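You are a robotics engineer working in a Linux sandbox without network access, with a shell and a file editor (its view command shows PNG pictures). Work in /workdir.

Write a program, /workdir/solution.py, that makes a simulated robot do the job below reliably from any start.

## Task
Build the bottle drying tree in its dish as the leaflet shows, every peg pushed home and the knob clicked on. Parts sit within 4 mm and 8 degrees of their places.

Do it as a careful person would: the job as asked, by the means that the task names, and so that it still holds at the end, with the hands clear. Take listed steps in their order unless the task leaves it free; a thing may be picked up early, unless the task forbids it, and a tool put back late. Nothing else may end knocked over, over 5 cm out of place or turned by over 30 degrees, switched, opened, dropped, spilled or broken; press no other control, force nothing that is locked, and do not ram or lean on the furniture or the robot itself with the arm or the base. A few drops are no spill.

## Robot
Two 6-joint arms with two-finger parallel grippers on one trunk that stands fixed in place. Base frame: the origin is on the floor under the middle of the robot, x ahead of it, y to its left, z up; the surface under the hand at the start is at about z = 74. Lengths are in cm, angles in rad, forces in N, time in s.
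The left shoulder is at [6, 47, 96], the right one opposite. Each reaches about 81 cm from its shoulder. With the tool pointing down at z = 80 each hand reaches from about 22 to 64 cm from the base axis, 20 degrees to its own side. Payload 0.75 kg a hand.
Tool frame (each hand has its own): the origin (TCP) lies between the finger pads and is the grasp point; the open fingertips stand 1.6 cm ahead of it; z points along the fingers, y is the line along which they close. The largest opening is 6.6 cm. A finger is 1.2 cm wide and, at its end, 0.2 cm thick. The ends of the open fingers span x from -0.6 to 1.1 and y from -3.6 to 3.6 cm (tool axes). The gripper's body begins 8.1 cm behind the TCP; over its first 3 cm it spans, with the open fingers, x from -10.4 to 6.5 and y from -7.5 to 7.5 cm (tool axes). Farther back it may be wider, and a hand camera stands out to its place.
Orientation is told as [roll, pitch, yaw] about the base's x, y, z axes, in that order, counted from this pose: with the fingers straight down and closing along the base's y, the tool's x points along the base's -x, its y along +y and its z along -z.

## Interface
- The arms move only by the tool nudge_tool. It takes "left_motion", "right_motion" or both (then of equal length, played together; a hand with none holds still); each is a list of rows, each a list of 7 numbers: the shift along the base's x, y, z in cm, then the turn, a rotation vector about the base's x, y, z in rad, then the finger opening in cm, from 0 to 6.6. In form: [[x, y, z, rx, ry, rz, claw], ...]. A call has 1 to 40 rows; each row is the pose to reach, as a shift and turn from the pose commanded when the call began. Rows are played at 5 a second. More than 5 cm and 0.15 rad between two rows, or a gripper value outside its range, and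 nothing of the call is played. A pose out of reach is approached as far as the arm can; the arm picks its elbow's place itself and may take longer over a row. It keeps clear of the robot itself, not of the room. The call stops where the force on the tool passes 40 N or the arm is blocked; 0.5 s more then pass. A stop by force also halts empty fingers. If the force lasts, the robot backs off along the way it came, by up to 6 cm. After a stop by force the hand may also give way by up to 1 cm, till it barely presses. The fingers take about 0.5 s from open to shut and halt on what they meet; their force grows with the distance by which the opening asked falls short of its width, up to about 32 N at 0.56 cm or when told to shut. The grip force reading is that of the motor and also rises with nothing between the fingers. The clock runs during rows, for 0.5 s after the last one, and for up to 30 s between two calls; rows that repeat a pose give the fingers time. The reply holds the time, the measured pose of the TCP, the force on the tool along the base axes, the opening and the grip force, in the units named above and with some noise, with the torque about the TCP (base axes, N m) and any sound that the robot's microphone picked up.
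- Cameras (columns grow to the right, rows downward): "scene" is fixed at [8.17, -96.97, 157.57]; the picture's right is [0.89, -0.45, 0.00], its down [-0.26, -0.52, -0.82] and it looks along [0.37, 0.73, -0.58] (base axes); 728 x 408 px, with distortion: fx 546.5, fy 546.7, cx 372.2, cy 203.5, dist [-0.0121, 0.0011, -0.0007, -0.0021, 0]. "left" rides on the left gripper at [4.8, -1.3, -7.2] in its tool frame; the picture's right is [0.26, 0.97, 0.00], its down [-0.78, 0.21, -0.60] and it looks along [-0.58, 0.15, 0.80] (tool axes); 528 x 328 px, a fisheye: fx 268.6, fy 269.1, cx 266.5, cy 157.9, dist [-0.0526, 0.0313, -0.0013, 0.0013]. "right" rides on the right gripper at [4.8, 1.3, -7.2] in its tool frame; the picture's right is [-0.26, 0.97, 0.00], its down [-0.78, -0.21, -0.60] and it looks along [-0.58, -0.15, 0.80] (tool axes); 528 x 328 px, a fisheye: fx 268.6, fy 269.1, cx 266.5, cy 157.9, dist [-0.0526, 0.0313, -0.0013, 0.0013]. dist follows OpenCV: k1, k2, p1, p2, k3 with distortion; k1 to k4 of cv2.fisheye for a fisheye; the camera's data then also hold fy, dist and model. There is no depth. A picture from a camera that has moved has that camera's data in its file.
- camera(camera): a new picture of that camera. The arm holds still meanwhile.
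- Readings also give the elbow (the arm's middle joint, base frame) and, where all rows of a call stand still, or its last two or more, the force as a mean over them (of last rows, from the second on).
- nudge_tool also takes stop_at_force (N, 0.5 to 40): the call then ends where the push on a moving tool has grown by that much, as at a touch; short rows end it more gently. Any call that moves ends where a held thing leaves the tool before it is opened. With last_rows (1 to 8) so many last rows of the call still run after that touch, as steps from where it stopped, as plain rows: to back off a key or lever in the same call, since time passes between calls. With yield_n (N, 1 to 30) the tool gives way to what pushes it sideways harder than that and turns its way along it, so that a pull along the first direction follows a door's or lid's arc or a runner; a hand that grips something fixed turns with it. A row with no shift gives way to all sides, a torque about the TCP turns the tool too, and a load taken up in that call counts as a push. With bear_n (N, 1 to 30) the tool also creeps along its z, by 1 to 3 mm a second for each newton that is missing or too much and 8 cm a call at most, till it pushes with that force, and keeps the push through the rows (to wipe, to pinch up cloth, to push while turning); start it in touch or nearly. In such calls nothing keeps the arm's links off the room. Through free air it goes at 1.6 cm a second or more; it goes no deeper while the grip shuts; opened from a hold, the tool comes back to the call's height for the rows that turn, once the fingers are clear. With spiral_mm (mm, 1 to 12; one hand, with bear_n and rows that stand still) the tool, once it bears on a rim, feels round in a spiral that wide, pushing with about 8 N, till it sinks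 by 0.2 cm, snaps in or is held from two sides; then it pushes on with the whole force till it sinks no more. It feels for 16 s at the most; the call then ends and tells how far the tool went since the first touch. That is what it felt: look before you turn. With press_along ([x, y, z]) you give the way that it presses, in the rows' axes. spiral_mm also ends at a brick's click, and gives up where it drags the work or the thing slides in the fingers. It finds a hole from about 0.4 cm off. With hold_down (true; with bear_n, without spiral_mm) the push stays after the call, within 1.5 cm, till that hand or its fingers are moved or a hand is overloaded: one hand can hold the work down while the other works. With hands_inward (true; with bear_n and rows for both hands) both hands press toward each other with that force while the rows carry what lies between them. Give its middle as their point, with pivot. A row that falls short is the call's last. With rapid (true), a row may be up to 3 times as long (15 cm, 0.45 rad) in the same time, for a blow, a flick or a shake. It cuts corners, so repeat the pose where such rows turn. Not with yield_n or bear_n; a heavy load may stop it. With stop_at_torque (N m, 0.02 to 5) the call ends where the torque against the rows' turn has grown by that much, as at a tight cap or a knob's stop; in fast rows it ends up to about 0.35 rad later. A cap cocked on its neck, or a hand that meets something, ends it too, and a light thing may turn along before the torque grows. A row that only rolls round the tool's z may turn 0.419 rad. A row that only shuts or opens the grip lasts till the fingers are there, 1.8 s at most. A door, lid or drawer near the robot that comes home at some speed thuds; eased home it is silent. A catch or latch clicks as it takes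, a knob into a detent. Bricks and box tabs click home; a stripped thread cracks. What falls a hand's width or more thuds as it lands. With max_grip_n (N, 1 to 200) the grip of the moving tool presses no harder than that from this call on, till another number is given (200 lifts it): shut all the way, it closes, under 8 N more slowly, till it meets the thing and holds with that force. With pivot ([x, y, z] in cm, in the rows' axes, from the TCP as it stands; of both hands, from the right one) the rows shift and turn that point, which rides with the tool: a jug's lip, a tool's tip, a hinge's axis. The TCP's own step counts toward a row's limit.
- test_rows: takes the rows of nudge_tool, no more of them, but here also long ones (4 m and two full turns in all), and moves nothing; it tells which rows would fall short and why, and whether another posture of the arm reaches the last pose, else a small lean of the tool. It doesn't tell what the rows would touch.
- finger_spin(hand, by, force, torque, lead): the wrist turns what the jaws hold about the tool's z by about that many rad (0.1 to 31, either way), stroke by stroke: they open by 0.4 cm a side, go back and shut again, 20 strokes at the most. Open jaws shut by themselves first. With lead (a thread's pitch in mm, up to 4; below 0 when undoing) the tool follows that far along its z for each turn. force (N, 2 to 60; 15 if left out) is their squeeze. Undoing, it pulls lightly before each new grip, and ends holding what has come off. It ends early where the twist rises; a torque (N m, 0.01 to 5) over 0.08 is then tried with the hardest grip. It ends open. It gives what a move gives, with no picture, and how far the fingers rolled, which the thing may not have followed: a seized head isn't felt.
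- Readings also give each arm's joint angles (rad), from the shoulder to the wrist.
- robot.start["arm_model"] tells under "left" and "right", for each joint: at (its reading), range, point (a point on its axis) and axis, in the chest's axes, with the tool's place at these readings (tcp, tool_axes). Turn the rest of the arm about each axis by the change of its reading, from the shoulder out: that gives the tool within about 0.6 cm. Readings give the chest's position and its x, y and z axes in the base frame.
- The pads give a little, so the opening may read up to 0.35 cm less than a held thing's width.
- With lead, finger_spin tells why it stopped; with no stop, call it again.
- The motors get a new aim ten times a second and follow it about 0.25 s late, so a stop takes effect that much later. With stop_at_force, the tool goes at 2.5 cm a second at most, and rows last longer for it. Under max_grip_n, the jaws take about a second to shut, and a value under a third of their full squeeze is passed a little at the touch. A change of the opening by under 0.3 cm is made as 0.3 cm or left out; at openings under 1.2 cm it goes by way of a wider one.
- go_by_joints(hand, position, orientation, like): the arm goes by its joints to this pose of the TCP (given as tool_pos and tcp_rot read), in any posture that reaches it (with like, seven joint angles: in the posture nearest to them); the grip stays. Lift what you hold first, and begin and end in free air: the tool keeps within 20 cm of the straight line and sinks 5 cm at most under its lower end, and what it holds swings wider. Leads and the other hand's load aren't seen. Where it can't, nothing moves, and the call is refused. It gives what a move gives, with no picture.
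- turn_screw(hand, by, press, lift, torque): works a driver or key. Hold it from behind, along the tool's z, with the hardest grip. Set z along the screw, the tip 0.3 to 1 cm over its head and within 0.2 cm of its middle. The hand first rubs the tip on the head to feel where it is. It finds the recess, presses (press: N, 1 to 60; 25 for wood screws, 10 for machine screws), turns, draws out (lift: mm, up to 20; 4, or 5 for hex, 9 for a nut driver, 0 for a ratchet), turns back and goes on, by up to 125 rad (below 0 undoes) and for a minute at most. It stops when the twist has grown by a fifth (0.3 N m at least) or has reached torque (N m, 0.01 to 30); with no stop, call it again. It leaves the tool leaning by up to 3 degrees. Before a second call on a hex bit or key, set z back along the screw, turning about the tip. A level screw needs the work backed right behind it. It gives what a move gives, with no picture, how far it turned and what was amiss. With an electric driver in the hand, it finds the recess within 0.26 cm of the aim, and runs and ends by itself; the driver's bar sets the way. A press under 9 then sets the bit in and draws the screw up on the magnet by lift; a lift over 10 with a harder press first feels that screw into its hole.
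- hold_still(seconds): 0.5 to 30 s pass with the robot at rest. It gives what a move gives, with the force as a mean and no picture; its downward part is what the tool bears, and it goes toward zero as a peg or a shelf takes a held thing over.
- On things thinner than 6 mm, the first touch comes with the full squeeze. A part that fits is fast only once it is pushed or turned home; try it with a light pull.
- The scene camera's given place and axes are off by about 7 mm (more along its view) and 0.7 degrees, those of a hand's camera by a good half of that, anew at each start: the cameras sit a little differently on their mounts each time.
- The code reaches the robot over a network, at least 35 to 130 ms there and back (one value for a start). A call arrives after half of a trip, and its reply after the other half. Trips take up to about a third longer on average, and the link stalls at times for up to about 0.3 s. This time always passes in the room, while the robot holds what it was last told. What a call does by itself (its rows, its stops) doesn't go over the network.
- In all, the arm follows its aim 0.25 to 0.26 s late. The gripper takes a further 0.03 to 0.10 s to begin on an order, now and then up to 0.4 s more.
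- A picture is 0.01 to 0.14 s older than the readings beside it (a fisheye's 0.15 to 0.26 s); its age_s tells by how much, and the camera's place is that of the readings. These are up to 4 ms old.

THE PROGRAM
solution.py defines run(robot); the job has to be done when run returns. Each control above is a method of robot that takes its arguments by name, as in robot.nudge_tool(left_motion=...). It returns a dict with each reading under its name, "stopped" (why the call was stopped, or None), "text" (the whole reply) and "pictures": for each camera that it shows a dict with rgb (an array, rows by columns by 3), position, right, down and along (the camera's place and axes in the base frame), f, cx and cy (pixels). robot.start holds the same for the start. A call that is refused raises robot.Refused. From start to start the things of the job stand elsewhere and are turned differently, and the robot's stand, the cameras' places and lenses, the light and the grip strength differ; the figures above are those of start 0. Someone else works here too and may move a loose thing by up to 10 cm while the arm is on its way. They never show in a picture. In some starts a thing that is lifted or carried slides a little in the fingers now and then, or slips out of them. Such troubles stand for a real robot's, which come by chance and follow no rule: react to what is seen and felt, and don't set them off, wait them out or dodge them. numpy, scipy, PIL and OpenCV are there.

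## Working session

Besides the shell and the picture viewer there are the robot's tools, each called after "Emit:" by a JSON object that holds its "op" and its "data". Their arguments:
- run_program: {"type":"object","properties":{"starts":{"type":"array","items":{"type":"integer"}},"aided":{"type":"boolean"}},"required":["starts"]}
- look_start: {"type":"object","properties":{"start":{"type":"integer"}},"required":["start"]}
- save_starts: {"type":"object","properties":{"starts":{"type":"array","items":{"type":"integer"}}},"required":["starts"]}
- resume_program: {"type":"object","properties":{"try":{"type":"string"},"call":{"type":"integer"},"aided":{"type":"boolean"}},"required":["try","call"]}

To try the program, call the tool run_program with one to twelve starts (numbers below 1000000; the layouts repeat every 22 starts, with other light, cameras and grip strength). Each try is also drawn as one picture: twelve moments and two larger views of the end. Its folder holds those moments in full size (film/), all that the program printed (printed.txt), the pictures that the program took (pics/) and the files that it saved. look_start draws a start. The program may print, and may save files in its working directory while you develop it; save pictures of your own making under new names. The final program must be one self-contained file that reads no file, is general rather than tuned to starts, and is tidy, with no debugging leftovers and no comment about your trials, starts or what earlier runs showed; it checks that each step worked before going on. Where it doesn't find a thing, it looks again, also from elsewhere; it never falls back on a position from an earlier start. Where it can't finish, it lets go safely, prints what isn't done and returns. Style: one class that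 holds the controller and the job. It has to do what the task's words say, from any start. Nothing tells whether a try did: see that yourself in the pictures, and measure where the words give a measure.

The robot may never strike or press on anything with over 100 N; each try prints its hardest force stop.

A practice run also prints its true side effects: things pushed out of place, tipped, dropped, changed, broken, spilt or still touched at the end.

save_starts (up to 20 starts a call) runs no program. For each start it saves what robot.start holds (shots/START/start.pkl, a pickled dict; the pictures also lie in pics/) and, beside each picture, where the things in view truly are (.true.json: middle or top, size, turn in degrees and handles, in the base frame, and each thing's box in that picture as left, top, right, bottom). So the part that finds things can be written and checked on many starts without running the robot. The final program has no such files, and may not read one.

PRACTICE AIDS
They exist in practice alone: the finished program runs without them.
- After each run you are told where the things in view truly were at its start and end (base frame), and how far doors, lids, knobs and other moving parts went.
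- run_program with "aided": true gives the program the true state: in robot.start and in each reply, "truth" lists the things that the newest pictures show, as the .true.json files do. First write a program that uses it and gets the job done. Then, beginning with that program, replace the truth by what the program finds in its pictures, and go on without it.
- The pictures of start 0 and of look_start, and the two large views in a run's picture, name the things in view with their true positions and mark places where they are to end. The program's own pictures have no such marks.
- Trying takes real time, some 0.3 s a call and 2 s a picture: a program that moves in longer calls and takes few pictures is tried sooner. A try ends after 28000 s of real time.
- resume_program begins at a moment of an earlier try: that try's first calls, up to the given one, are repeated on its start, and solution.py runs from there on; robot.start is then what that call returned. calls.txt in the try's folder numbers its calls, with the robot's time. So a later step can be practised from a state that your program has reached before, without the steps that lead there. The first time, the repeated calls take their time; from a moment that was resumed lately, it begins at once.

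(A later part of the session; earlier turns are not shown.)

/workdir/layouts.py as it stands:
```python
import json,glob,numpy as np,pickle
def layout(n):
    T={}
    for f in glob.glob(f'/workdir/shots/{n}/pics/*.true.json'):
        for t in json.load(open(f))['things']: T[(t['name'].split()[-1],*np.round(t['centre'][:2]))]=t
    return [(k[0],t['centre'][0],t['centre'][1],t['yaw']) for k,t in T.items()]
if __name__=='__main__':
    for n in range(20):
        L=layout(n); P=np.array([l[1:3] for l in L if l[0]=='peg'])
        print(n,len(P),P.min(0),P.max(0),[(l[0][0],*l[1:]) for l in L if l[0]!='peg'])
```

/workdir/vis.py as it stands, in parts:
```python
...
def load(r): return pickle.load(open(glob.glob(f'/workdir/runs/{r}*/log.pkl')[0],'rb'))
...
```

```bash
cd /workdir && cat src/dev.py; cat ov.py; cat rp.py; cat x.py
```

```text
import pickle,os,time,traceback
np.set_printoptions(precision=2,suppress=True,linewidth=200)
RESUME=None
MAXSTEPS=999
MAXTROUBLE=5
MAXREAL=3000
class Done(BaseException): pass
class Spy:
    def __init__(s,robot):
        s.r=robot; s.start=robot.start; s.Refused=robot.Refused; s.n=0; s.truth=robot.start.get('truth'); s.log=[]
    def __getattr__(s,k):
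        f=getattr(s.r,k)
        def g(**kw):
            o=f(**kw); s.n+=1; s.truth=o.get('truth',s.truth)
            if k=='camera': s.log.append((s.n,k,kw,o))
            return o
        return g
def F(v,d=2): return '('+' '.join('%.*f'%(d,x) for x in v)+')'
def nm(p): return p.kind+str((p.slot-42)//6)
class Dev(TreeBuilder):
    def __init__(s,robot):
        s.robot=Spy(robot); s.steps=0; s.nstep=0; s.troubles=0
        os.makedirs('ov',exist_ok=True); os.makedirs('st',exist_ok=True); s.out=open('dev.txt','w'); s.det=open('det.txt','w'); s.t0=time.time()
        if RESUME:
            s.robot.n,d=pickle.load(open(RESUME,'rb')); s.__dict__.update(d); s.nstep-=1
        else: super().__init__(s.robot); s.wake()
    def say(s,*a):
        for f in (s.out,s.det): print('[%d]'%s.robot.n,*a,file=f,flush=True)
    def detail(s,*a): print('[%d]  '%s.robot.n,*a,file=s.det,flush=True)
    def note(s,reply):
        super().note(reply)
        if reply['stopped'] or reply.get('heard'): s.say('  !!',reply['stopped'],reply.get('heard'))
        a=getattr(s,'moving',None)
        if a and (a.load or s.h0 is not None):
            if s.h0 is None: s.h0=s.t_grip
            s.detail('mv hand %.1f z%.2f'%(np.degrees(heading(s.tool(a)@inverse(s.h0))),(s.tool(a)-s.h0)[2,3]),'w',s.width(a),'f',F(reply[a.name+'_wrist_force'],0),s.tree())
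        if 'out of reach' in reply['text']: s.say('  !! reach',[(k[:5],v[:150]) for k,v in reply.items() if 'out of reach' in k])
    def checkpoint(s,name):
        d={k:v for k,v in s.__dict__.items() if k not in('robot','out','det','lastfit','t0','steps','troubles')}
        pickle.dump((s.robot.n,d),open(f'st/{name}.pkl','wb'))
    def step(s):
        s.nstep+=1; s.checkpoint('%d'%s.robot.n); s.steps+=1
        if s.steps>MAXSTEPS or s.troubles>=MAXTROUBLE or time.time()-s.t0>MAXREAL: raise Done()
        s.detail('STEP t=%.0f real %.0f'%(s.reading['t'],time.time()-s.t0)); s.n0=s.robot.n
        down=['%s%s t%s y%d'%(t['name'].split()[-1],F(t['centre'],1),t.get('tilt'),t['yaw']) for t in s.robot.truth or [] if t['centre'][2]<78.3 and t['name'].split()[-1] in('peg','hub') or t['name'].split()[-1] in('cup','knob','dish') and t.get('tilt',0)>20 and t['centre'][2]<80]
        if down and down!=getattr(s,'down',0): s.say('  DOWN',down); s.down=down
        super().step()
    def attempt(s,f,*a):
        try: f(*a)
        except (Trouble,s.robot.Refused) as e: s.troubles+=1; s.say('TROUBLE',e,'/'.join(dict.fromkeys(x.name for x in traceback.extract_tb(e.__traceback__)[1:])))
    def new_view(s,arm,picture,width):
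        v=super().new_view(arm,picture,width); v.n=s.robot.n; v.big=cv2.resize(picture['rgb'],None,fx=2,fy=2,interpolation=cv2.INTER_CUBIC); v.txt=[]; return v
    def mark(s,v,places,c):
        for p in places: cv2.circle(v.big,(int(p[0]*2+1),int(p[1]*2+1)),1,c,-1)
    def save(s,v): cv2.imwrite('ov/%04d.jpg'%v.n,v.big[::-1,::-1,::-1])
    def align(s,*a,**k):
        s.lastfit=super().align(*a,**k); return s.lastfit
    def true_of(s,p):
        T=[t for t in s.robot.truth or [] if t['name'].split()[-1]==p.kind]
        if not T: return ''
        c=carry(s.place_of(p),UP*{'dish':2.1,'hub':3.5,'peg':4.1,'cup':2.4,'knob':1.8}[p.kind]); t=min(T,key=lambda t:np.linalg.norm(c-t['centre']))
        if np.linalg.norm(c-t['centre'])>4: return 'T?'
        return 'T'+F(c-t['centre'],1)+('y%.0f'%np.degrees(wrapped(heading(s.place_of(p))-np.radians(t['yaw']),QUARTER)) if p.keyed else '')+('t%d'%t['tilt'] if t['tilt'] and p.kind!='peg' else '')
    def track(s,v,p):
        old=p.frame; s.lastfit=None; ok=super().track(v,p); f=s.lastfit
        if f is not None and f.count>=30:
            s.mark(v,f.places,(0,255,0) if ok else (255,128,0))
            if not ok or p.kind!='peg' or f.surprise>12: v.txt.append('%s%s n%d sh%.2f r%.1f su%.0f d%.2f %s'%('' if ok else 'X',nm(p),f.count,f.share,f.redness,f.surprise,np.linalg.norm(p.frame[:3,3]-old[:3,3]),s.true_of(p) if ok else ''))
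        return ok
    def track_load(s,v):
        l=v.arm.load; old=l.frame; ok=super().track_load(v); f=s.lastfit; m=s.true_mount(v.arm); tw=twist_between(m@old,m@l.frame)
        if f is not None: s.mark(v,f.places,(0,255,255) if ok else (255,0,0)); v.txt.append('LOAD%s n%d sh%.2f su%.0f %s%s'%('' if ok else 'X',f.count,f.share,f.surprise,F(tw[:3]*57,0),F(tw[3:])))
        if not ok or np.linalg.norm(carry(m@l.frame@inverse(m@old),PAD)-PAD)>.3 or np.linalg.norm(tw[:3])>.07: s.say('  load',v.arm.name,nm(l.part),v.txt[-1:] )
        return ok
    def try_place(s,v,p,place):
        s.lastfit=None; super().try_place(v,p,place); f=s.lastfit; ok=p.state=='glimpsed'
        if f is not None: s.mark(v,f.places,(255,255,0) if ok else (255,0,255)); v.txt.append('%s%s%s n%d sh%.2f su%.0f'%('+' if ok else '-',nm(p),F(place[:2],0),f.count,f.share,f.surprise))
    def watch(s,a):
        before=[p.state for p in s.parts]; v=super().watch(a); s.save(v); s.detail('see',a.name[0],' | '.join(v.txt))
        for p,b in zip(s.parts,before):
            if p.state=='missing' and b!='missing': s.say('  gone',nm(p),b,F(p.frame[:2,3],0))
        return v
    def find_fingers(s,v):
        ok=super().find_fingers(v); s.detail('fingers',v.arm.name,ok,len(v.arm.pads_seen),v.arm.errors[15:18]); return ok
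    def key_spin(s,v,frame,outline):
        r=super().key_spin(v,frame,outline); s.say('  key',v.arm.name,r and '%.0f'%np.degrees(r))
        if r is not None: f=spun(frame,r); s.mark(v,s.pixels(v,carry(f,outline(f)[0])),(255,0,255))
        s.save(v); return r
    def search(s):
        super().search(); s.say('search: unfound',[nm(p) for p in s.unfound()],' '.join(nm(p)+F(p.frame[:2,3],0) for p in s.those(None,'loose') if p.kind not in('peg','holder')))
    def take(s,T):
        s.detail('take',*['%s %s lean %.2f'%(t.arm.name,nm(t.part),np.arccos(min(1,-t.hold[2,2]))) for t in T]); super().take(T)
    def grip(s,A,o):
        super().grip(A,o)
        if o==0: s.detail('grip',[s.width(a) for a in A])
    def note_load(s,t):
        miss=twist_between(inverse(t.hold),inverse(s.tool(t.arm))@t.part.frame); c=carry(inverse(s.tool(t.arm))@t.part.frame@t.hold,PAD)-PAD
        (s.say if np.linalg.norm(c)>.3 else s.detail)('  got',t.arm.name[0],nm(t.part),'off',F(c),F(miss[:3]*57,0),'w',s.width(t.arm)); s.t_grip=s.tool(t.arm); super().note_load(t)
    def shake(s,moves,*a,**k):
        super().shake(moves,*a,**k)
        if getattr(s,'pressing',None): s.pressing[1].append('%.0fN '%np.linalg.norm(moves[0][2])+''.join(F(s.off_seat(t)) for t in s.pressing[0]))
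    def line_up(s,T):
        s.pressing=(T,[])
        try: super().line_up(T)
        finally: L=s.pressing[1]; s.pressing=None; s.detail('line_up',' '.join(x[3:] for x in L[-4:]))
    def press(s,T,trial):
        s.pressing=(T,['from '+''.join(F(s.off_seat(t)) for t in T)]); r=None
        try: r=super().press(T,trial); return r
        finally:
            L=s.pressing[1]; s.pressing=None; s.detail('press','\n      '.join(L)); s.say('  press',r,L[0][5:],'->',L[-1])
    def assemble(s,T):
        s.say('assemble@%d'%s.n0,*['%s %s c%.1f'%(t.arm.name[0],nm(t.part),t.cost) for t in T],'t=%.0f'%s.reading['t']); super().assemble(T)
    def leave(s,T):
        if T: s.say('  leave',*['%.2f'%s.off_seat(t)[2] for t in T])
        super().leave(T)
    def check_seats(s,A,P):
        P0=list(P); super().check_seats(A,P)
        s.say('  seat',*[nm(p)+F((inverse(p.parent.frame@p.seat)@p.frame)[:3,3])+(' PROUD' if p.proud else '') for p in P0],s.true_of(P0[0]) if len(P0)==1 else '')
    def move_tree(s,t,M):
        n=s.n0; s.moving=t.arm; s.h0=None
        try: super().move_tree(t,M)
        finally: s.moving=None
        M=M[-1]; s.say('move@%d'%n,t.arm.name[0],'lean %.1f'%np.arccos(min(1,-t.hold[2,2])),'by %.0f'%np.degrees(heading(M[-1])),'turned %.0f'%np.degrees(s.turned()),F(s.dish.frame[:2,3],1),s.true_of(t.part),s.tree())
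    def tree(s):
        T=sorted([t for t in s.robot.truth or [] if t['name'].split()[-1] in('hub','dish') and np.linalg.norm(np.subtract(t['centre'][:2],s.dish.frame[:2,3]))<4],key=lambda t:t['centre'][2])
        return 'true yaws '+' '.join('%d%s%s'%(t['yaw'],'/t%d'%t['tilt'] if t['tilt'] else '','/z%.1f'%t['centre'][2] if round(t['centre'][2],1) not in(77.1,81.1,86.5,91.9) else '') for t in T) if T else ''
    def final(s):
        T=s.robot.truth
        if not T: return ''
        k=lambda n:[t for t in T if t['name'].split()[-1]==n]
        if not k('dish'): return 'no dish'
        d=np.array(k('dish')[0]['centre']); H=sorted(k('hub'),key=lambda t:t['centre'][2]); out=[]
        for p in [p for p in k('peg') if np.hypot(*(p['centre']-d)[:2])<7]:
            h=min(H,key=lambda h:abs(h['centre'][2]+1.5-p['centre'][2])); v=np.subtract(p['centre'],h['centre'])
            out.append((np.hypot(*v[:2])-4.65)*.66+(v[2]-1.5)*.75)
        d0=[t for t in s.robot.start['truth'] if t['name'].endswith('dish')]
        return 'pegs %d proud max %.2f'%(len(out),max(out+[-9]))+' z'+F([t['centre'][2] for t in H+k('cup')+k('knob')],1)+' '+s.tree()+(' dish moved %.1f %d'%(np.linalg.norm(d-d0[0]['centre']),k('dish')[0]['yaw']-d0[0]['yaw']) if d0 else '')
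    def put_down(s,a,f): s.say('put_down',nm(a.load.part),F(f[:2,3],0)); super().put_down(a,f)
    def lose(s,a): s.say('  LOST',nm(a.load.part),F(s.tool(a)[:3,3],0)); super().lose(a)
def job(s): s.build()
def run(robot):
    s=Dev(robot)
    try: job(s)
    except Done: pass
    except Exception: s.say(traceback.format_exc()); print(traceback.format_exc())
    s.say('END t=%.0f real %.0f'%(s.reading['t'],time.time()-s.t0),s.undone(s.home),s.final())
    pickle.dump(s.robot.log,open('log.pkl','wb'))
import sys,glob,cv2,vis,pickle
r=glob.glob(f'/workdir/runs/{sys.argv[1]}*')[0]; ims=[]; L=None
for n in sys.argv[3:]:
    im=cv2.imread(f'{r}/ov/{int(n):04d}.jpg')
    if im is None:
        L=L or pickle.load(open(r+'/log.pkl','rb')); o=[o for m,c,k,o in L if m==int(n)][0]; im=cv2.resize(list(o['pictures'].values())[0]['rgb'][::-1,::-1,::-1],None,fx=2,fy=2)
    if sys.argv[2]=='c': im=im[220:,300:760]
    im=im.copy(); cv2.putText(im,n,(8,28),0,1,(0,255,255),2); ims.append(im[...,::-1])
vis.mont(ims,4 if sys.argv[2]=='c' else min(len(ims),2 if len(ims)<5 else 3),'v/a.png',1 if sys.argv[2]=='c' else (.8 if len(ims)<5 else .55))
"""offline replay helper: st(run,n) -> Dev state without robot; pic(run,n) -> camera reply"""
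import pickle,sys,numpy as np,os,cv2,time
import solution as S
sys.modules['__main__'].__dict__.update({k:v for k,v in S.__dict__.items() if not k.startswith('__')})
class R0: 
    n=0; truth=None
    class Refused(Exception): pass
def st(run,n):
    s=S.Dev.__new__(S.Dev); s.robot=R0(); s.robot.n,d=pickle.load(open(f'/workdir/runs/{run}/st/{n}.pkl','rb')); s.__dict__.update(d)
    s.out=open('/dev/null','w'); s.det=sys.stdout; s.t0=time.time(); os.makedirs('/workdir/ov',exist_ok=True); return s
_L={}
def pic(run,n):
    if run not in _L: _L[run]={m:o for m,c,k,o in pickle.load(open(f'/workdir/runs/{run}/log.pkl','rb'))}
    return _L[run][n]
def use(s,run,n):
    o=pic(run,n); s.robot.n=n; s.robot.truth=o.get('truth'); s.robot.camera=lambda camera:o
    if 'left_tool_pos' in o: s.reading=o
    return s.arms[list(o['pictures'])[0]]
MAXTROUBLE=6; MAXREAL=3600
```

```bash
cd /workdir && cut -c1-230 runs/029_start0/dev.txt | head -70
```

```text
[26]   gone peg5 glimpsed (50 -32)
[56]   gone peg12 glimpsed (41 -33)
[60]   gone peg12 glimpsed (50 -38)
[80] search: unfound ['cup16'] dish0(49 -4) hub13(56 -22) hub14(56 17) hub15(43 14) knob17(38 -26)
[82]   key right 13
[84]   key right 10
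[88]   gone hub14 loose (56 17)
[88] TROUBLE the hub is not where it was step/add_part/take/expect
[127] search: unfound ['cup16'] dish0(49 -4) hub13(56 -22) hub14(59 9) hub15(43 14) knob17(37 -26)
[136]   DOWN ['cup(32.7 -12.4 76.8) t21 y163']
[137] assemble@136 l hub14 c0.3 t=214
[156]   press True (0.07 -0.11 1.68) -> 4N (-0.05 -0.02 0.18)
[159]   leave 0.17
[163]   seat hub14(-0.01 0.01 0.03) T(-0.4 0.1 -0.0)y0
[178] move@163 r lean 0.4 by 0 turned -2 (47.9 -4.7) T(-0.4 0.1 -0.1)y0 true yaws -80 100
[191] assemble@190 l peg5 c0.2 r peg2 c0.2 t=303
[215]   press True (-0.07 0.22 1.94)(-0.05 0.10 1.80) -> 21N (0.11 0.17 -0.56)(-0.01 -0.10 -0.04)
[217]   load left peg5 ['LOAD n117 sh0.74 su6 (-0 -1 0)(-0.10 0.08 -0.32)']
[218]   leave -0.18 0.06
[222]   seat peg5(0.02 0.03 0.19) peg2(0.00 0.01 0.20) 
[238] move@222 r lean 0.5 by 89 turned 85 (47.2 -4.7) T(-0.4 0.2 -0.1)y0 true yaws 8 -173
[251] assemble@250 l peg7 c0.3 r peg3 c0.2 t=420
[274]   press True (0.18 0.10 1.97)(0.04 -0.07 1.93) -> 15N (0.13 0.04 -0.09)(-0.04 -0.10 -0.02)
[277]   leave -0.04 0.06
[281]   seat peg7(0.04 0.01 0.21) peg3(0.02 -0.02 0.20) 
[291] assemble@290 l hub15 c0.0 t=496
[311]   press True (0.05 -0.02 1.32) -> 4N (-0.00 0.06 0.14)
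[314]   leave 0.16
[318]   seat hub15(0.02 -0.00 0.05) T(-0.4 0.2 -0.0)y-0
[335] move@318 r lean 0.4 by -52 turned 36 (45.4 -4.1) T(-0.5 0.1 -0.1)y1 true yaws -42 138 93
[348] assemble@347 l peg10 c0.1 r peg4 c0.1 t=596
[372]   press True (-0.10 -0.08 1.66)(-0.01 0.10 1.91) -> 18N (0.03 0.21 -0.23)(0.20 -0.02 -0.15)
[375]   leave -0.08 -0.01
[379]   seat peg10(0.02 0.03 0.16) peg4(0.03 0.01 0.24) 
[389]   got r hub15 off (0.18 -0.09 0.29) (0 -0 -0) w 1.48
[394] move@379 r lean 0.5 by -69 turned -25 (45.7 -3.8) T(-0.3 0.2 -0.1)y-0 true yaws -102 78 33
[408] assemble@407 l peg9 c0.6 r peg6 c0.6 t=711
[433]   press True (0.01 -0.14 1.83)(0.13 -0.07 1.97) -> 21N (0.06 0.05 -0.48)(0.04 -0.04 -0.04)
[436]   leave -0.32 0.04
[440]   seat peg9(-0.01 -0.00 0.07) peg6(0.02 0.01 0.12) 
[450] assemble@449 r hub13 c0.1 t=789
[470]   press True (-0.11 0.05 1.13) -> 4N (-0.21 -0.33 -1.50)
[473]   leave -1.42
[484] TROUBLE a hub did not stay on its seat step/add_part/assemble/leave/check_seats
[484]   DOWN ['peg(41.3 9.1 76.6) t107 y-61', 'peg(36.1 5.2 76.2) t111 y-123']
[510]   gone hub13 glimpsed (57 -12)
[522] search: unfound ['hub13', 'cup16'] dish0(46 -4) knob17(37 -26)
[522] TROUBLE a hub is not to be found step/add_part/need
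[558] search: unfound ['hub13', 'cup16'] dish0(46 -4) knob17(37 -26)
[558] TROUBLE a hub is not to be found step/add_part/need
[594] search: unfound ['hub13', 'cup16'] dish0(46 -4) knob17(37 -26)
[594] TROUBLE a hub is not to be found step/add_part/need
[626]   gone hub13 glimpsed (56 -11)
[632] search: unfound ['hub13', 'cup16'] dish0(46 -4) knob17(37 -26)
[632] TROUBLE a hub is not to be found step/add_part/need
[632] END t=1079 real 1897 {'hub': 1, 'peg': 4, 'cup': 1, 'knob': 1} pegs 4 proud max -0.01 z(78.9 79.3 81.1) true yaws -101 76 dish moved 3.4 -23
```

```bash
cd /workdir && awk -F'[][]' '$2>=436 && $2<=484 || $2==""' runs/029_start0/det.txt | awk 'BEGIN{p=0} /^\[436\]/{p=1} /^\[485\]/{p=0} p' | cut -c1-260 | head -60; ls runs/029_start0; cat runs/029_start0/printed.txt | head
```

```text
[436]   see r LOAD n124 sh0.89 su1 (0 -2 -0)(-0.11 -0.02 -0.06) | dish0 n153 sh0.92 r0.9 su1 d0.01 T(-0.5 0.3 -0.1)y-0 | hub15 n271 sh0.76 r0.9 su8 d0.03 T(-0.5 0.3 -0.1)y0 | hub14 n144 sh0.76 r1.0 su4 d0.02 T(-0.6 0.2 -0.1)y0
[436]   leave -0.32 0.04
[439]   see l dish0 n117 sh1.00 r0.9 su1 d0.07 T(-0.4 0.2 -0.1)y-1 | hub15 n282 sh0.80 r0.9 su5 d0.08 T(-0.5 0.2 -0.1)y0 | hub14 n88 sh0.69 r1.0 su1 d0.02 T(-0.6 0.2 -0.1)y1 | -cup16(33 -10) n192 sh0.42 su1
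[440]   see r dish0 n141 sh0.96 r0.9 su1 d0.03 T(-0.5 0.3 -0.1)y-0 | hub15 n249 sh0.78 r0.9 su3 d0.01 T(-0.5 0.2 -0.1)y0 | hub14 n83 sh0.69 r1.0 su1 d0.02 T(-0.6 0.2 -0.1)y0
[440]   seat peg9(-0.01 -0.00 0.07) peg6(0.02 0.01 0.12) 
[440]   STEP t=771 real 1506
[440]   take right hub13 lean 0.35
[442]   see r dish0 n193 sh0.92 r1.0 su1 d0.03 T(-0.5 0.3 -0.1)y-1 | hub13 n473 sh0.86 r1.0 su2 d0.00 T(-0.4 0.1 -0.1)y-0 | hub14 n117 sh0.79 r0.9 su1 d0.02 T(-0.5 0.2 -0.1)y1
[445]   see r dish0 n165 sh0.90 r1.0 su0 d0.01 T(-0.5 0.2 -0.1)y-1 | hub13 n519 sh0.87 r1.0 su1 d0.00 T(-0.4 0.1 -0.1)y-0 | hub14 n63 sh0.70 r1.0 su1 d0.01 T(-0.5 0.2 -0.1)y1
[449]   grip [1.5]
[449]     got r hub13 off (0.08 -0.12 0.11) (0 -0 0) w 1.5
[449]   STEP t=788 real 1524
[450] assemble@449 r hub13 c0.1 t=789
[453]   see r LOAD n503 sh0.84 su5 (1 -0 0)(-0.12 -0.09 -0.11) | Xpeg6 n41 sh0.44 r0.5 su2 d0.00 
[455]   see l dish0 n111 sh0.95 r0.6 su1 d0.07 T(-0.5 0.1 -0.1)y-1 | Xpeg9 n37 sh0.00 r0.8 su2 d0.00  | Xpeg10 n73 sh0.32 r0.1 su0 d0.00  | Xpeg4 n64 sh0.39 r0.0 su2 d0.00  | Xhub15 n214 sh0.29 r0.2 su1 d0.00  | hub14 n97 sh0.77 r1.0 su2 d0.01 T(-0.5 0.2 -0.1)
[456]   see r LOAD n503 sh0.82 su5 (-0 0 0)(0.01 0.01 -0.01) | Xpeg6 n30 sh0.30 r0.4 su2 d0.00 
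[457]   see l dish0 n110 sh0.98 r0.5 su0 d0.01 T(-0.5 0.1 -0.1)y-1 | Xpeg9 n40 sh0.00 r0.8 su4 d0.00  | Xpeg10 n75 sh0.33 r0.1 su1 d0.00  | Xpeg4 n64 sh0.44 r0.0 su2 d0.00  | Xhub15 n225 sh0.29 r0.2 su1 d0.00  | hub14 n97 sh0.77 r1.0 su1 d0.02 T(-0.5 0.2 -0.1)
[461]   see r LOAD n502 sh0.80 su5 (-0 -0 -0)(-0.02 0.00 0.00) | Xpeg6 n47 sh0.34 r0.2 su3 d0.00 
[462]   see l dish0 n110 sh0.96 r0.5 su0 d0.01 T(-0.5 0.1 -0.1)y-1 | Xpeg9 n40 sh0.00 r0.8 su2 d0.00  | Xpeg10 n80 sh0.39 r0.1 su1 d0.00  | Xpeg4 n66 sh0.52 r0.0 su2 d0.00  | Xhub15 n206 sh0.33 r0.2 su2 d0.00  | hub14 n95 sh0.79 r1.0 su1 d0.01 T(-0.5 0.1 -0.1)
[465]   line_up (-0.17 -0.02 2.51) (0.06 0.03 2.35) (-0.20 -0.05 1.70) (-0.11 0.05 1.13)
[470]   press from (-0.11 0.05 1.13)
      0N (-0.01 0.05 0.49)
      0N (-0.11 -0.16 -0.07)
      0N (0.31 0.04 -0.44)
      2N (0.11 -0.13 -0.84)
      4N (-0.21 -0.33 -1.50)
[470]   press True (-0.11 0.05 1.13) -> 4N (-0.21 -0.33 -1.50)
[472]   see r LOAD n500 sh0.80 su4 (-0 0 0)(-0.00 0.03 0.01) | dish0 n41 sh0.98 r0.8 su1 d0.05 T(-0.5 0.2 -0.1)y-0 | Xpeg9 n119 sh0.46 r0.4 su2 d0.00  | Xpeg6 n101 sh0.37 r0.2 su3 d0.00  | hub15 n36 sh0.75 r1.0 su2 d0.08 T(-0.2 0.5 -3.9)y-42t2
[473]   see l dish0 n104 sh0.97 r0.5 su0 d0.03 T(-0.5 0.2 -0.1)y0 | Xpeg9 n39 sh0.00 r0.8 su8 d0.00  | Xpeg10 n79 sh0.37 r0.1 su3 d0.00  | Xpeg4 n50 sh0.52 r0.0 su0 d0.00  | Xhub15 n102 sh0.42 r0.5 su2 d0.00  | hub14 n90 sh0.82 r1.0 su3 d0.01 T(-0.4 0.2 -0.1)y
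[473]   leave -1.42
[476]   see r dish0 n48 sh0.98 r0.6 su0 d0.01 T(-0.5 0.2 -0.1)y-0 | Xhub13 n539 sh0.33 r0.3 su7 d0.00  | Xpeg9 n57 sh0.47 r0.2 su0 d0.00  | Xpeg6 n52 sh0.27 r0.1 su1 d0.00 
[477]   see l dish0 n104 sh0.85 r0.5 su0 d0.04 T(-0.5 0.2 -0.1)y-2 | Xpeg9 n41 sh0.00 r1.0 su12 d0.00  | Xhub13 n270 sh0.25 r0.0 su11 d0.00  | Xpeg10 n74 sh0.30 r0.1 su1 d0.00  | Xpeg4 n74 sh0.41 r0.0 su2 d0.00  | Xhub15 n180 sh0.35 r0.3 su9 d0.00  | hub14 n84
[479]   see r dish0 n75 sh0.99 r0.7 su0 d0.09 T(-0.4 0.2 -0.1)y-3 | Xhub13 n393 sh0.22 r0.0 su25 d0.00  | Xpeg6 n100 sh0.31 r0.0 su4 d0.00  | Xhub15 n145 sh0.30 r0.4 su7 d0.00 
[481]   see r dish0 n42 sh0.98 r0.5 su0 d0.12 T(-0.4 0.1 -0.1)y-4 | Xhub13 n426 sh0.24 r0.0 su14 d0.00  | Xpeg6 n113 sh0.00 r0.6 su6 d0.00  | Xpeg4 n106 sh0.00 r0.7 su13 d0.00  | Xpeg10 n48 sh0.44 r0.0 su1 d0.00  | Xpeg9 n78 sh0.46 r0.2 su15 d0.00  | Xhub15 n1
[484]   see r dish0 n48 sh0.98 r0.7 su0 d0.12 T(-0.4 0.2 -0.1)y-4 | Xhub13 n407 sh0.20 r0.1 su9 d0.00  | Xpeg4 n109 sh0.00 r0.8 su4 d0.00  | Xpeg9 n105 sh0.46 r0.1 su4 d0.00  | Xpeg6 n88 sh0.48 r0.2 su7 d0.00  | Xhub15 n156 sh0.28 r0.4 su14 d0.00  | hub14 n31 
[484] TROUBLE a hub did not stay on its seat step/add_part/assemble/leave/check_seats
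[484]   STEP t=848 real 1626
[484]   DOWN ['peg(41.3 9.1 76.6) t107 y-61', 'peg(36.1 5.2 76.2) t111 y-123']
calls.txt
det.txt
dev.txt
film
film.png
log.pkl
ov
pics
printed.txt
solution.py
st
```

```bash
cd /workdir && awk 'BEGIN{p=0} /^\[8[4-9]\]/{p=1} /^\[138\]/{p=0} p' runs/029_start0/det.txt | cut -c1-240 | head -50; python3 -c "
import json
for t in json.load(open('start0/pics/000_scene.true.json')) if 0 else []: print(t)
import pickle
s=pickle.load(open('shots/0/start.pkl','rb'))
print(s.keys())
"; ls shots/0 shots/0/pics
```

```text
[84]   see r dish0 n420 sh0.93 r1.0 su1 d0.01 T(-0.4 0.1 -0.1) | hub15 n107 sh0.93 r1.0 su2 d0.03 T(-0.5 0.2 -0.0)y-0 | hub14 n247 sh0.84 r0.9 su4 d0.01 T(-0.5 0.3 -0.1)y-1
[84]   key right 10
[84]   STEP t=129 real 139
[84]   take left hub14 lean 0.65
[87]   see l hub15 n30 sh0.70 r0.0 su3 d0.03 T(-0.5 0.2 -0.0)y-0 | Xhub14 n406 sh0.26 r0.0 su3 d0.00 
[88]   see l hub15 n44 sh0.57 r0.0 su5 d0.02 T(-0.5 0.2 -0.0)y-0 | Xhub14 n431 sh0.18 r0.0 su15 d0.00 
[88]   gone hub14 loose (56 17)
[88] TROUBLE the hub is not where it was step/add_part/take/expect
[88]   STEP t=136 real 148
[91]   see l dish0 n320 sh0.91 r1.0 su1 d0.00 T(-0.4 0.1 -0.1)y-0 | hub15 n110 sh0.90 r1.0 su0 d0.00 T(-0.5 0.2 -0.0)y-0 | +hub14(59 9) n244 sh0.84 su0 | -cup16(33 -9) n93 sh0.47 su1
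[93]   see l dish0 n242 sh0.97 r0.8 su1 d0.00 T(-0.4 0.1 -0.1)y-0 | hub14 n370 sh0.82 r0.9 su1 d0.18 T(-0.4 0.3 0.0)y-0 | -cup16(35 -9) n113 sh0.45 su1
[95]   see r dish0 n377 sh0.90 r1.0 su3 d0.01 T(-0.4 0.1 -0.1)y-0
[97]   see l hub15 n151 sh0.86 r1.0 su1 d0.01 T(-0.5 0.3 -0.0)y-0
[99]   see r dish0 n284 sh0.89 r0.9 su3 d0.01 T(-0.4 0.1 -0.1)y-0 | -cup16(32 -13) n201 sh0.43 su2
[101]   see l 
[103]   see r dish0 n360 sh0.96 r0.9 su1 d0.00 T(-0.4 0.1 -0.1)y-0 | hub13 n264 sh0.91 r1.0 su1 d0.00 T(-0.4 0.0 -0.0)y-0
[105]   see l dish0 n373 sh0.94 r0.9 su1 d0.00 T(-0.4 0.1 -0.1)y-0 | hub15 n157 sh0.97 r1.0 su0 d0.00 T(-0.5 0.3 -0.0)y-0 | -cup16(32 -11) n200 sh0.33 su0
[107]   see r -cup16(31 -14) n200 sh0.46 su3
[109]   see l 
[111]   see r dish0 n107 sh0.94 r0.9 su0 d0.00 T(-0.4 0.1 -0.1)y-0 | -cup16(33 -16) n70 sh0.40 su0
[113]   see l 
[115]   see r dish0 n440 sh0.84 r1.0 su2 d0.01 T(-0.4 0.2 -0.1)y-0 | hub13 n86 sh0.84 r0.8 su0 d0.00 T(-0.4 0.0 -0.0)y-0 | -cup16(32 -12) n125 sh0.54 su13
[117]   see l dish0 n529 sh0.91 r1.0 su1 d0.00 T(-0.4 0.1 -0.1)y-0 | hub15 n307 sh0.80 r1.0 su0 d0.00 T(-0.5 0.3 -0.0)y-0
[119]   see l dish0 n211 sh0.96 r0.9 su1 d0.00 T(-0.4 0.1 -0.1)y-0 | hub14 n266 sh0.88 r1.0 su3 d0.08 T(-0.4 0.3 -0.1)y0
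[121]   see r -cup16(31 -14) n199 sh0.37 su1
[123]   see l 
[125]   see r dish0 n35 sh0.80 r0.0 su0 d0.00 T(-0.4 0.2 -0.1)y-0
[127]   see l 
[127] search: unfound ['cup16'] dish0(49 -4) hub13(56 -22) hub14(59 9) hub15(43 14) knob17(37 -26)
[127]   take left hub14 lean 0.65
[129]   see l dish0 n368 sh0.90 r1.0 su2 d0.00 T(-0.4 0.2 -0.1)y0 | hub14 n388 sh0.81 r1.0 su9 d0.05 T(-0.5 0.3 -0.0)y0
[132]   see l dish0 n369 sh0.91 r0.9 su1 d0.00 T(-0.4 0.2 -0.1)y0 | hub14 n423 sh0.79 r1.0 su4 d0.03 T(-0.5 0.3 -0.0)y0
[136]   grip [1.48]
[136]     got l hub14 off (-0.04 -0.06 -0.17) (-0 -0 0) w 1.48
[136]   STEP t=213 real 225
[136]   DOWN ['cup(32.7 -12.4 76.8) t21 y163']
[137] assemble@136 l hub14 c0.3 t=214
[139]   see l LOAD n462 sh0.71 su1 (0 -0 -0)(-0.07 -0.03 -0.07) | dish0 n37 sh0.92 r0.3 su0 d0.04 T(-0.5 0.2 -0.1)y0 | hub13 n232 sh0.85 r1.0 su3 d0.00 T(-0.4 0.0 -0.0)y-0
[141]   see r dish0 n502 sh0.91 r1.0 su0 d0.00 T(-0.4 0.2 -0.1)y0 | hub13 n274 sh0.92 r1.0 su1 d0.01 T(-0.4 0.0 -0.0)y-0 | hub14 n279 sh0.81 r0.9 su7 d0.01 T(-0.5 0.2 0.1)y0
[142]   see l LOAD n455 sh0.67 su1 (0 -0 -0)(-0.01 -0.01 0.02) | dish0 n37 sh0.89 r0.2 su0 d0.00 T(-0.4 0.2 -0.1)y0 | hub13 n233 sh0.83 r1.0 su2 d0.00 T(-0.4 0.0 -0.0)y-0
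[143]   see r dish0 n502 sh0.89 r1.0 su0 d0.00 T(-0.4 0.2 -0.1)y0 | hub13 n274 sh0.93 r1.0 su1 d0.00 T(-0.4 0.0 -0.0)y-0 | hub14 n280 sh0.82 r0.9 su4 d0.00 T(-0.5 0.2 0.1)y0
[147]   see l LOAD n463 sh0.76 su2 (-0 -0 0)(0.00 0.02 -0.04) | dish0 n109 sh0.97 r0.8 su0 d0.00 T(-0.4 0.2 -0.1)y0 | hub13 n225 sh0.87 r1.0 su2 d0.00 T(-0.4 0.1 -0.0)y-0
[148]   see r dish0 n449 sh0.90 r1.0 su0 d0.00 T(-0.4 0.2 -0.1)y0 | hub13 n273 sh0.93 r1.0 su1 d0.00 T(-0.4 0.1 -0.0)y-0 | hub14 n283 sh0.81 r0.9 su5 d0.00 T(-0.5 0.3 0.1)y0t1
[151]   line_up (0.02 0.14 2.71) (-0.19 -0.04 2.33) (-0.08 -0.04 2.17) (0.07 -0.11 1.68)
[156]   press from (0.07 -0.11 1.68)
      0N (0.03 0.02 1.50)
      2N (-0.05 0.06 1.04)
      2N (-0.08 0.04 0.21)
      2N (-0.07 0.01 0.19)
      4N (-0.05 -0.02 0.18)
dict_keys(['stopped', 'text', 't', 'left_tool_pos', 'left_tcp_rot', 'left_wrist_force', 'left_ft_torque', 'left_width', 'left_grasp_force', 'left_joint angles', 'left_elbow', 'right_tool_pos', 'right_tcp_rot', 'right_wrist_force', 'right_ft_torque', 'right_width', 'right_grasp_force', 'right_joint angles', 'right_elbow', 'chest position', 'chest axes', 'pictures', 'arm_model'])
shots/0:
pics
start.pkl

shots/0/pics:
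000_left.json
000_left.png
000_left.true.json
000_right.json
000_right.png
000_right.true.json
000_scene.json
000_scene.png
000_scene.true.json
```

```bash
cd /workdir && rm -f v/a.png; python3 ov.py 029_start0 f 440 442 445 455 453 462 && sed -n '436,455p' runs/029_start0/calls.txt | cut -c1-200; python3 - <<'E'
import json
for t in json.load(open('shots/0/pics/000_scene.true.json')):
    if isinstance(t,dict) and t['name'].split()[-1] in('cup','knob','hub','dish'): print(t)
E
```

```text
436 766.8 s camera
437 768.5 s nudge_tool
438 770.9 s nudge_tool
439 771.0 s camera
440 771.5 s camera
441 774.8 s nudge_tool
442 774.9 s camera
443 776.3 s nudge_tool
444 778.7 s nudge_tool
445 778.8 s camera
446 781.4 s nudge_tool
447 783.7 s nudge_tool
448 786.3 s nudge_tool
449 787.5 s nudge_tool
450 789.2 s nudge_tool
451 794.6 s nudge_tool
452 797.2 s nudge_tool
453 797.3 s camera
454 800.6 s nudge_tool
455 800.7 s camera
```

View /workdir/v/a.png

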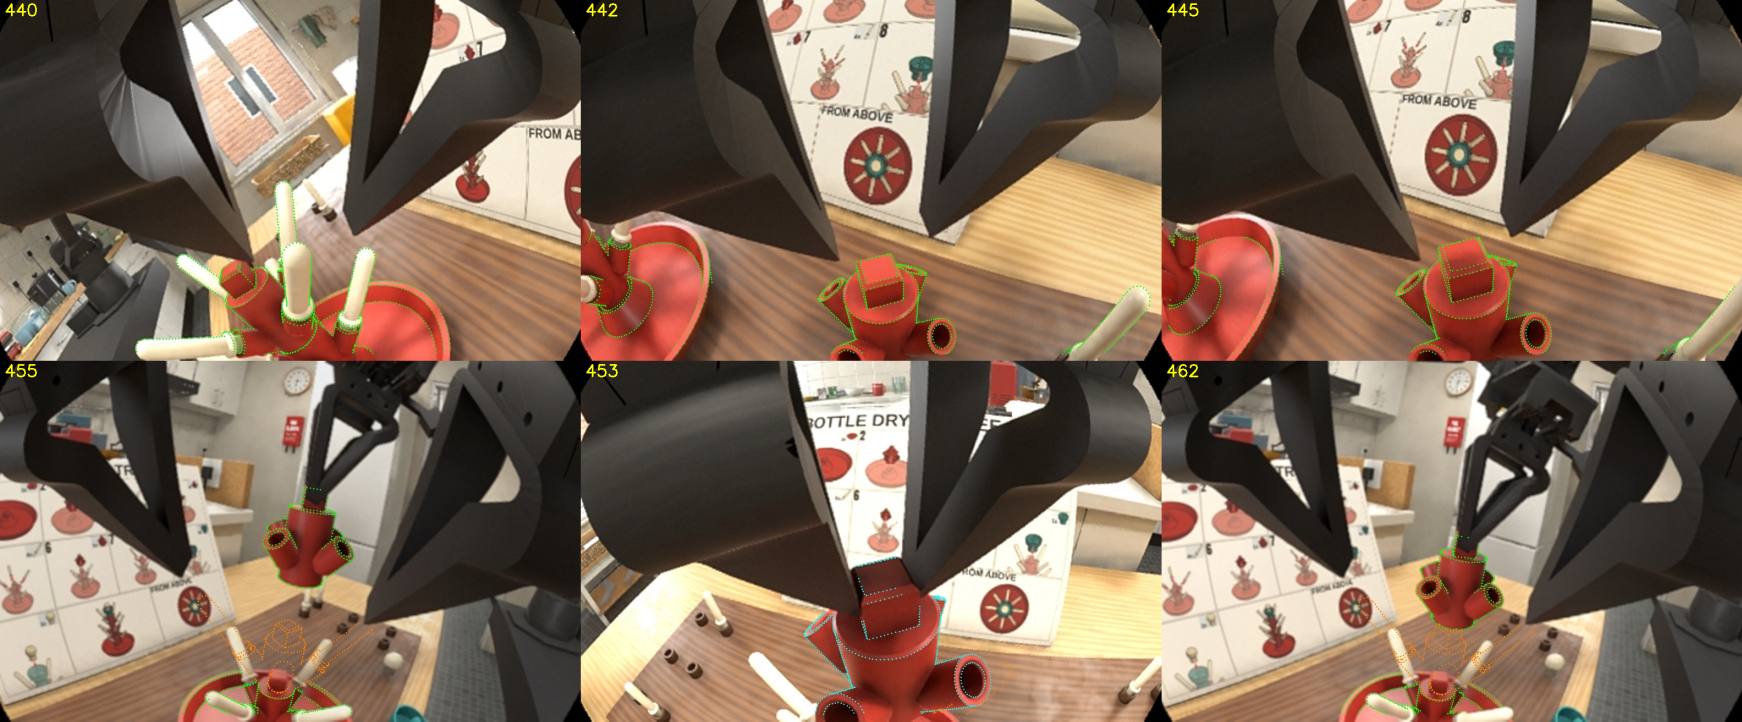

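```bash
cd /workdir && python3 - <<'E'
import pickle
L=pickle.load(open('runs/029_start0/log.pkl','rb'))
for n,c,k,o in L:
    if 436<=n<=457 or 60<=n<=100 or n<20:
        T=o.get('truth') or []
        if n>400: print(n,k,[(t['name'].split()[-1],t['centre'],t['tilt'],t['yaw']) for t in T if t['name'].split()[-1] in('hub',)], len([t for t in T if t['name'].split()[-1]=='peg']))
        else:
            x=[(t['centre'],t['tilt']) for t in T if t['name'].split()[-1] in('cup',)]
            if x: print(n,x)
E
cat runs/029_start0/printed.txt | head -20; python3 -c "
import json
d=json.load(open('/workdir/shots/0/pics/000_scene.true.json'))
print(str(d)[:1500])"
```

```text
14 [([32.7, -12.4, 76.8], 21)]
60 [([32.7, -12.4, 76.8], 21)]
62 [([32.7, -12.4, 76.8], 21)]
64 [([32.7, -12.4, 76.8], 21)]
95 [([32.7, -12.4, 76.8], 21)]
436 {'camera': 'right'} [('hub', [46.1, -4.0, 81.1], 0, 77.0), ('hub', [56.5, -22.1, 78.5], 0, -90.0), ('hub', [46.0, -4.1, 86.5], 0, 32.0)] 12
439 {'camera': 'left'} [('hub', [46.1, -4.0, 81.1], 0, 77.0), ('hub', [56.5, -22.1, 78.5], 0, -90.0), ('hub', [46.0, -4.0, 86.5], 0, 32.0)] 12
440 {'camera': 'right'} [('hub', [46.1, -4.0, 81.1], 0, 77.0), ('hub', [56.5, -22.1, 78.5], 0, -90.0), ('hub', [46.0, -4.0, 86.5], 0, 32.0)] 12
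442 {'camera': 'right'} [('hub', [46.1, -4.0, 81.1], 0, 77.0), ('hub', [56.5, -22.1, 78.5], 0, -90.0), ('hub', [46.0, -4.0, 86.5], 0, 32.0)] 12
445 {'camera': 'right'} [('hub', [46.1, -4.0, 81.1], 0, 77.0), ('hub', [56.5, -22.1, 78.5], 0, -90.0), ('hub', [46.0, -4.0, 86.5], 0, 32.0)] 12
453 {'camera': 'right'} [('hub', [45.9, -3.6, 81.3], 7, 78.0), ('hub', [46.1, -4.1, 97.4], 1, -103.0), ('hub', [41.6, 2.8, 82.0], 87, 36.0)] 12
455 {'camera': 'left'} [('hub', [46.1, -3.9, 81.1], 0, 79.0), ('hub', [45.9, -3.9, 97.5], 1, -103.0), ('hub', [39.8, 5.5, 79.3], 82, 45.0)] 12
456 {'camera': 'right'} [('hub', [46.1, -3.9, 81.1], 0, 79.0), ('hub', [45.9, -3.9, 97.6], 1, -103.0), ('hub', [39.8, 5.5, 79.3], 82, 45.0)] 12
457 {'camera': 'left'} [('hub', [46.1, -3.9, 81.1], 0, 79.0), ('hub', [45.9, -3.9, 97.6], 1, -103.0), ('hub', [39.8, 5.5, 79.3], 82, 45.0)] 12
{'time_s': 0.0, 'things': [{'name': 'bottle tree dish', 'centre': [49.5, -4.3, 77.1], 'size': [18.6, 18.6, 4.2], 'yaw': -78.0, 'tilt': 0, 'foot_top_z': [75.0, 79.2], 'box': [314, 208, 394, 260]}, {'name': 'bottle tree hub', 'centre': [56.3, 17.0, 78.5], 'size': [7.9, 7.9, 7.0], 'yaw': 88.0, 'tilt': 0, 'foot_top_z': [75.0, 82.0], 'box': [329, 164, 357, 191]}, {'name': 'bottle peg', 'centre': [41.3, 24.0, 79.1], 'size': [1.7, 1.7, 8.2], 'yaw': -90.0, 'tilt': 0, 'foot_top_z': [75.0, 83.2], 'box': [277, 162, 285, 185]}, {'name': 'bottle peg', 'centre': [49.8, 23.9, 79.1], 'size': [1.7, 1.7, 8.2], 'yaw': -90.0, 'tilt': 0, 'foot_top_z': [75.0, 83.2], 'box': [309, 157, 315, 177]}, {'name': 'bottle peg', 'centre': [58.3, 23.9, 79.1], 'size': [1.7, 1.7, 8.2], 'yaw': -90.0, 'tilt': 0, 'foot_top_z': [75.0, 83.2], 'box': [337, 148, 342, 169]}, {'name': 'bottle peg', 'centre': [41.3, 30.0, 79.1], 'size': [1.7, 1.7, 8.2], 'yaw': -90.0, 'tilt':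 0, 'foot_top_z': [75.0, 83.2], 'box': [271, 152, 278, 175]}, {'name': 'bottle tree hub', 'centre': [56.5, -22.1, 78.5], 'size': [7.9, 7.9, 7.0], 'yaw': -90.0, 'tilt': 0, 'foot_top_z': [75.0, 82.0], 'box': [401, 249, 433, 281]}, {'name': 'bottle peg', 'centre': [49.8, 29.9, 79.1], 'size': [1.7, 1.7, 8.2], 'yaw': -90.0, 'tilt': 0, 'foot_top_z': [75.0, 83.2]}, {'name': 'bottle peg', 'centre': [58.3, 29.9, 79.1], 'size': [1.7, 1.7, 8.2], 'yaw': -90.0, 'tilt': 0, 'foot_top_z': [75.0, 83.2], 'box': [329, 138, 334, 161]}, {'name': 'bottle peg', 'centre': [4
```

View /workdir/runs/029_start0/film.png

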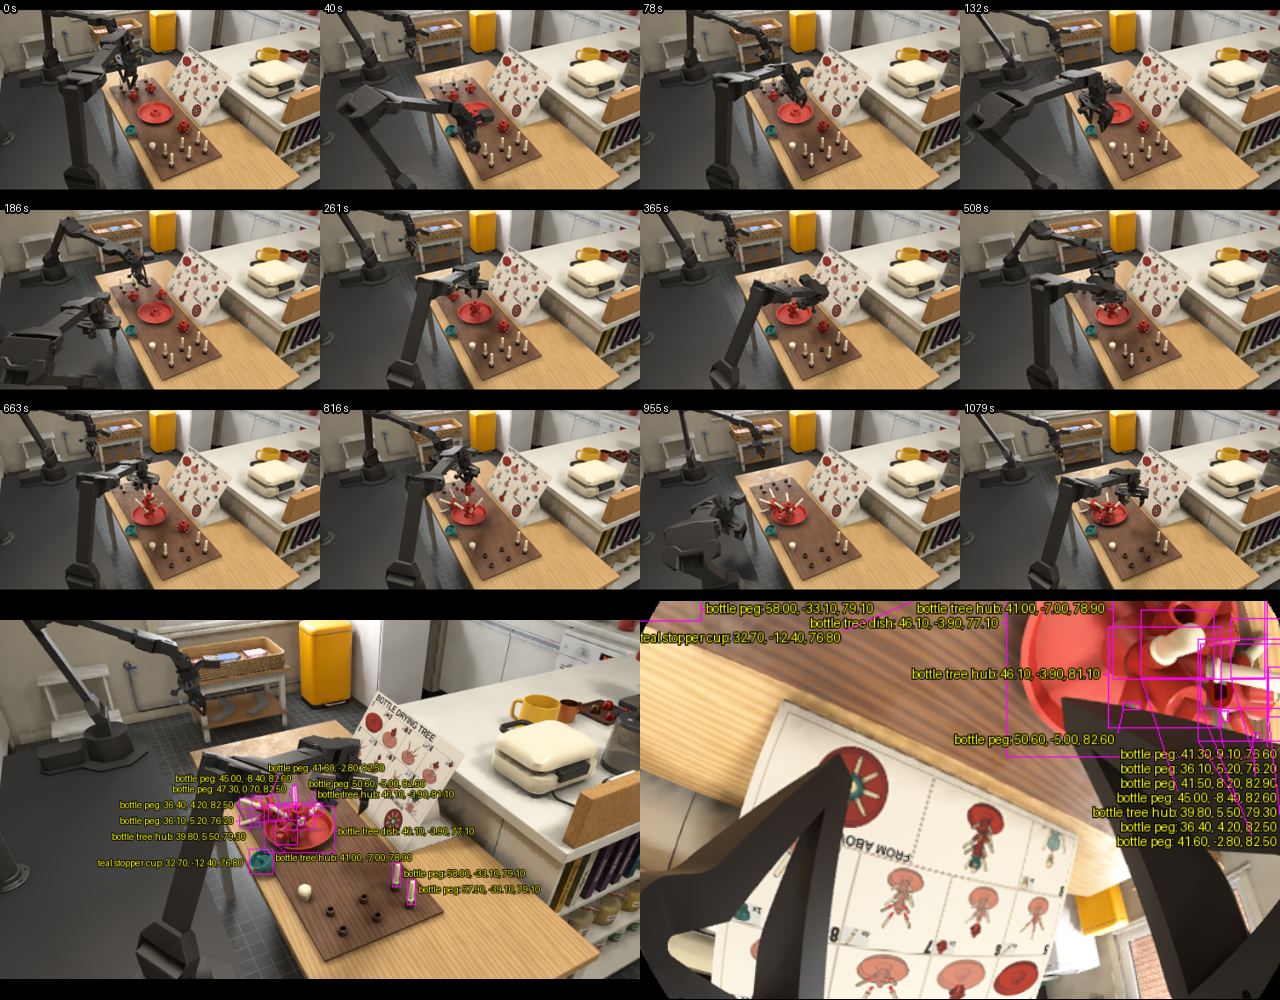

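```bash
cd /workdir && cat dry.py | head -80; python3 - <<'E'
import json,glob
for k in range(20):
    seen={}
    for f in glob.glob(f'/workdir/shots/{k}/pics/*.true.json'):
        for t in json.load(open(f))['things']:
            n=t['name'].split()[-1]
            if n in('cup','knob','hub','dish') and (t['tilt'] or abs(t['foot_top_z'][0]-75)>.05): seen[n+str(t['centre'])]=(t['tilt'],t['foot_top_z'])
    print(k,seen)
E
```

```text
import pickle,sys,time,glob,traceback
exec(''.join(open(f).read() for f in sorted(glob.glob('/workdir/src/[0-9]*.py'))))
from layouts import layout
np.set_printoptions(precision=1,suppress=True,linewidth=170)
class Ref(Exception): pass
class Dry(TreeBuilder):
    def __init__(s,n,seed,verbose):
        super().__init__(Record(start=pickle.load(open(f'/workdir/shots/{n}/start.pkl','rb')),Refused=Ref))
        s.q={h:s.solve(a,s.read_pose(h)) for h,a in s.arms.items()}; s.log=[]; s.v=verbose; s.rows=0; s.pics=0; s.mingap=9
        rng=np.random.default_rng(seed); L=layout(n); P=np.array([l[1:3] for l in L if l[0]=='peg']); c=(P.min(0)+P.max(0))/2+[2.5,0]
        L=[l for l in L if l[0] in('dish','hub')]+[('peg',c[0]+dx,c[1]+dy,0) for dx in(-11,-2.5,6) for dy in(-34.5,-28.5,28.5,34.5)]
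        def put(k,x,y,yaw):
            p=s.those(k,'missing')[0]; p.frame=pose(about_z(np.radians(yaw)),[x,y,75]); p.keyed=k in("hub","dish"); p.state="loose"
        for l in L: put(*l)
        for k in('cup','knob'):
            while 1:
                x,y=max(c[0]+rng.uniform(-17,-10),20.4),c[1]+rng.uniform(-23,23)
                if s.vacant(k,np.array([x,y]),2.5): put(k,x,y,0); break
        if seed>=100:
            for _ in range(2):
                p=rng.choice([p for p in s.parts if p.kind in('hub','cup','knob')])
                for _ in range(50):
                    a=rng.uniform(0,6.3); t=p.frame[:3,3]+rng.uniform(5,10)*np.array([np.cos(a),np.sin(a),0])
                    if s.vacant(p.kind,t,1.5,p) and max(20.4,c[0]-19)<t[0]<c[0]+10: p.frame=pose(about_z(rng.uniform(0,6)),t); break
        for a in s.arms.values(): a.calibrated=True
    def aim_for(s,arm,q,push=None): return q
    def home(s,p): return True
    def joints(s,a): return s.q[a.name]
    def width(s,a): return a.opening if a.opening else KIT[s.kind].width if not a.load else KIT[a.load.part.kind].width
    def play(s,paths):
        s.rows+=max(map(len,paths.values()))+3
        for h,p in paths.items(): s.q[h]=p[-1]; s.arms[h].aim=s.chain(s.arms[h],p[-1])[0]
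        return True
    def watch(s,a): s.pics+=1; return Record(found=s.those(None,'loose','held','built'))
    def say(s,x): s.log.append(x); s.v and print(x)
    def d(s,t): return '%s%s/%.1f c%.1f'%(t.arm.name[0].upper(),t.part.kind[0],np.arccos(min(1,-t.hold[2,2])),getattr(t,'cost',0))
    def take(s,T):
        s.kind=T[0].part.kind
        if T[0].part.state=='loose' and s.kind!='peg' and not any('!!' in l for l in s.log[-1:]): s.say('take '+s.d(T[0]))
        super().take(T)
    def assemble(s,T):
        if T[0].part.kind=='peg': s.say('[%.1f]'%sum(t.cost for t in T))
        super().assemble(T)
    def post_lookout(s,t): super().post_lookout(t); len(t.eyes)<2 and s.say("NOLOOK")
    def turn_tree(s,h,a): t=s.turned(); super().turn_tree(h,a); s.say('T%.0f/%.0f'%(np.degrees(wrapped(s.turned()-t)),np.degrees(a)))
    def draw_near(s,h): p=s.dish.frame[:2,3]; super().draw_near(h); s.say('D%s'%(s.dish.frame[:2,3]-p))
    def put_down(s,a,f): s.say('PUTDOWN %s'%f[:2,3]); super().put_down(a,f)
    def key_cup(s,a):
        S=s.showings(a); o=s.other(a); o.opening=OPEN
        for t,e in S[:2]: s.travel(a,t); a.way_out=t; s.travel(o,e)
        s.say('key %d'%len(S)); sp=np.random.uniform(0,1.6); a.load.frame=spun(a.load.frame,sp); a.load.part.keyed=True; s.travel(o,s.parking(o))
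    def attempt(s,f,*a):
        try: f(*a)
        except Trouble as e:
            m='!!'+str(e)+'@'+'/'.join(x.name for x in traceback.extract_tb(e.__traceback__)[1:-1])
            if m not in s.log[-2:]: s.say(m)
if __name__=='__main__':
    seed=int(sys.argv[1])
    for n in map(int,sys.argv[2:]):
        t=time.time(); b=Dry(n,seed+n,0); print(n,[(p.kind[0],*np.round(p.frame[:2,3]).astype(int).tolist()) for p in b.parts if p.kind in('dish','hub','cup','knob')],end=' ')
        b.build(); print('  ',' '.join(b.log),'| rows',b.rows,'pics',b.pics,'%.0fs'%(time.time()-t),flush=True)
0 {}
1 {}
2 {}
3 {}
4 {}
5 {}
6 {}
7 {}
8 {}
9 {}
10 {}
11 {}
12 {}
13 {}
14 {}
15 {}
16 {}
17 {}
18 {}
19 {}
```

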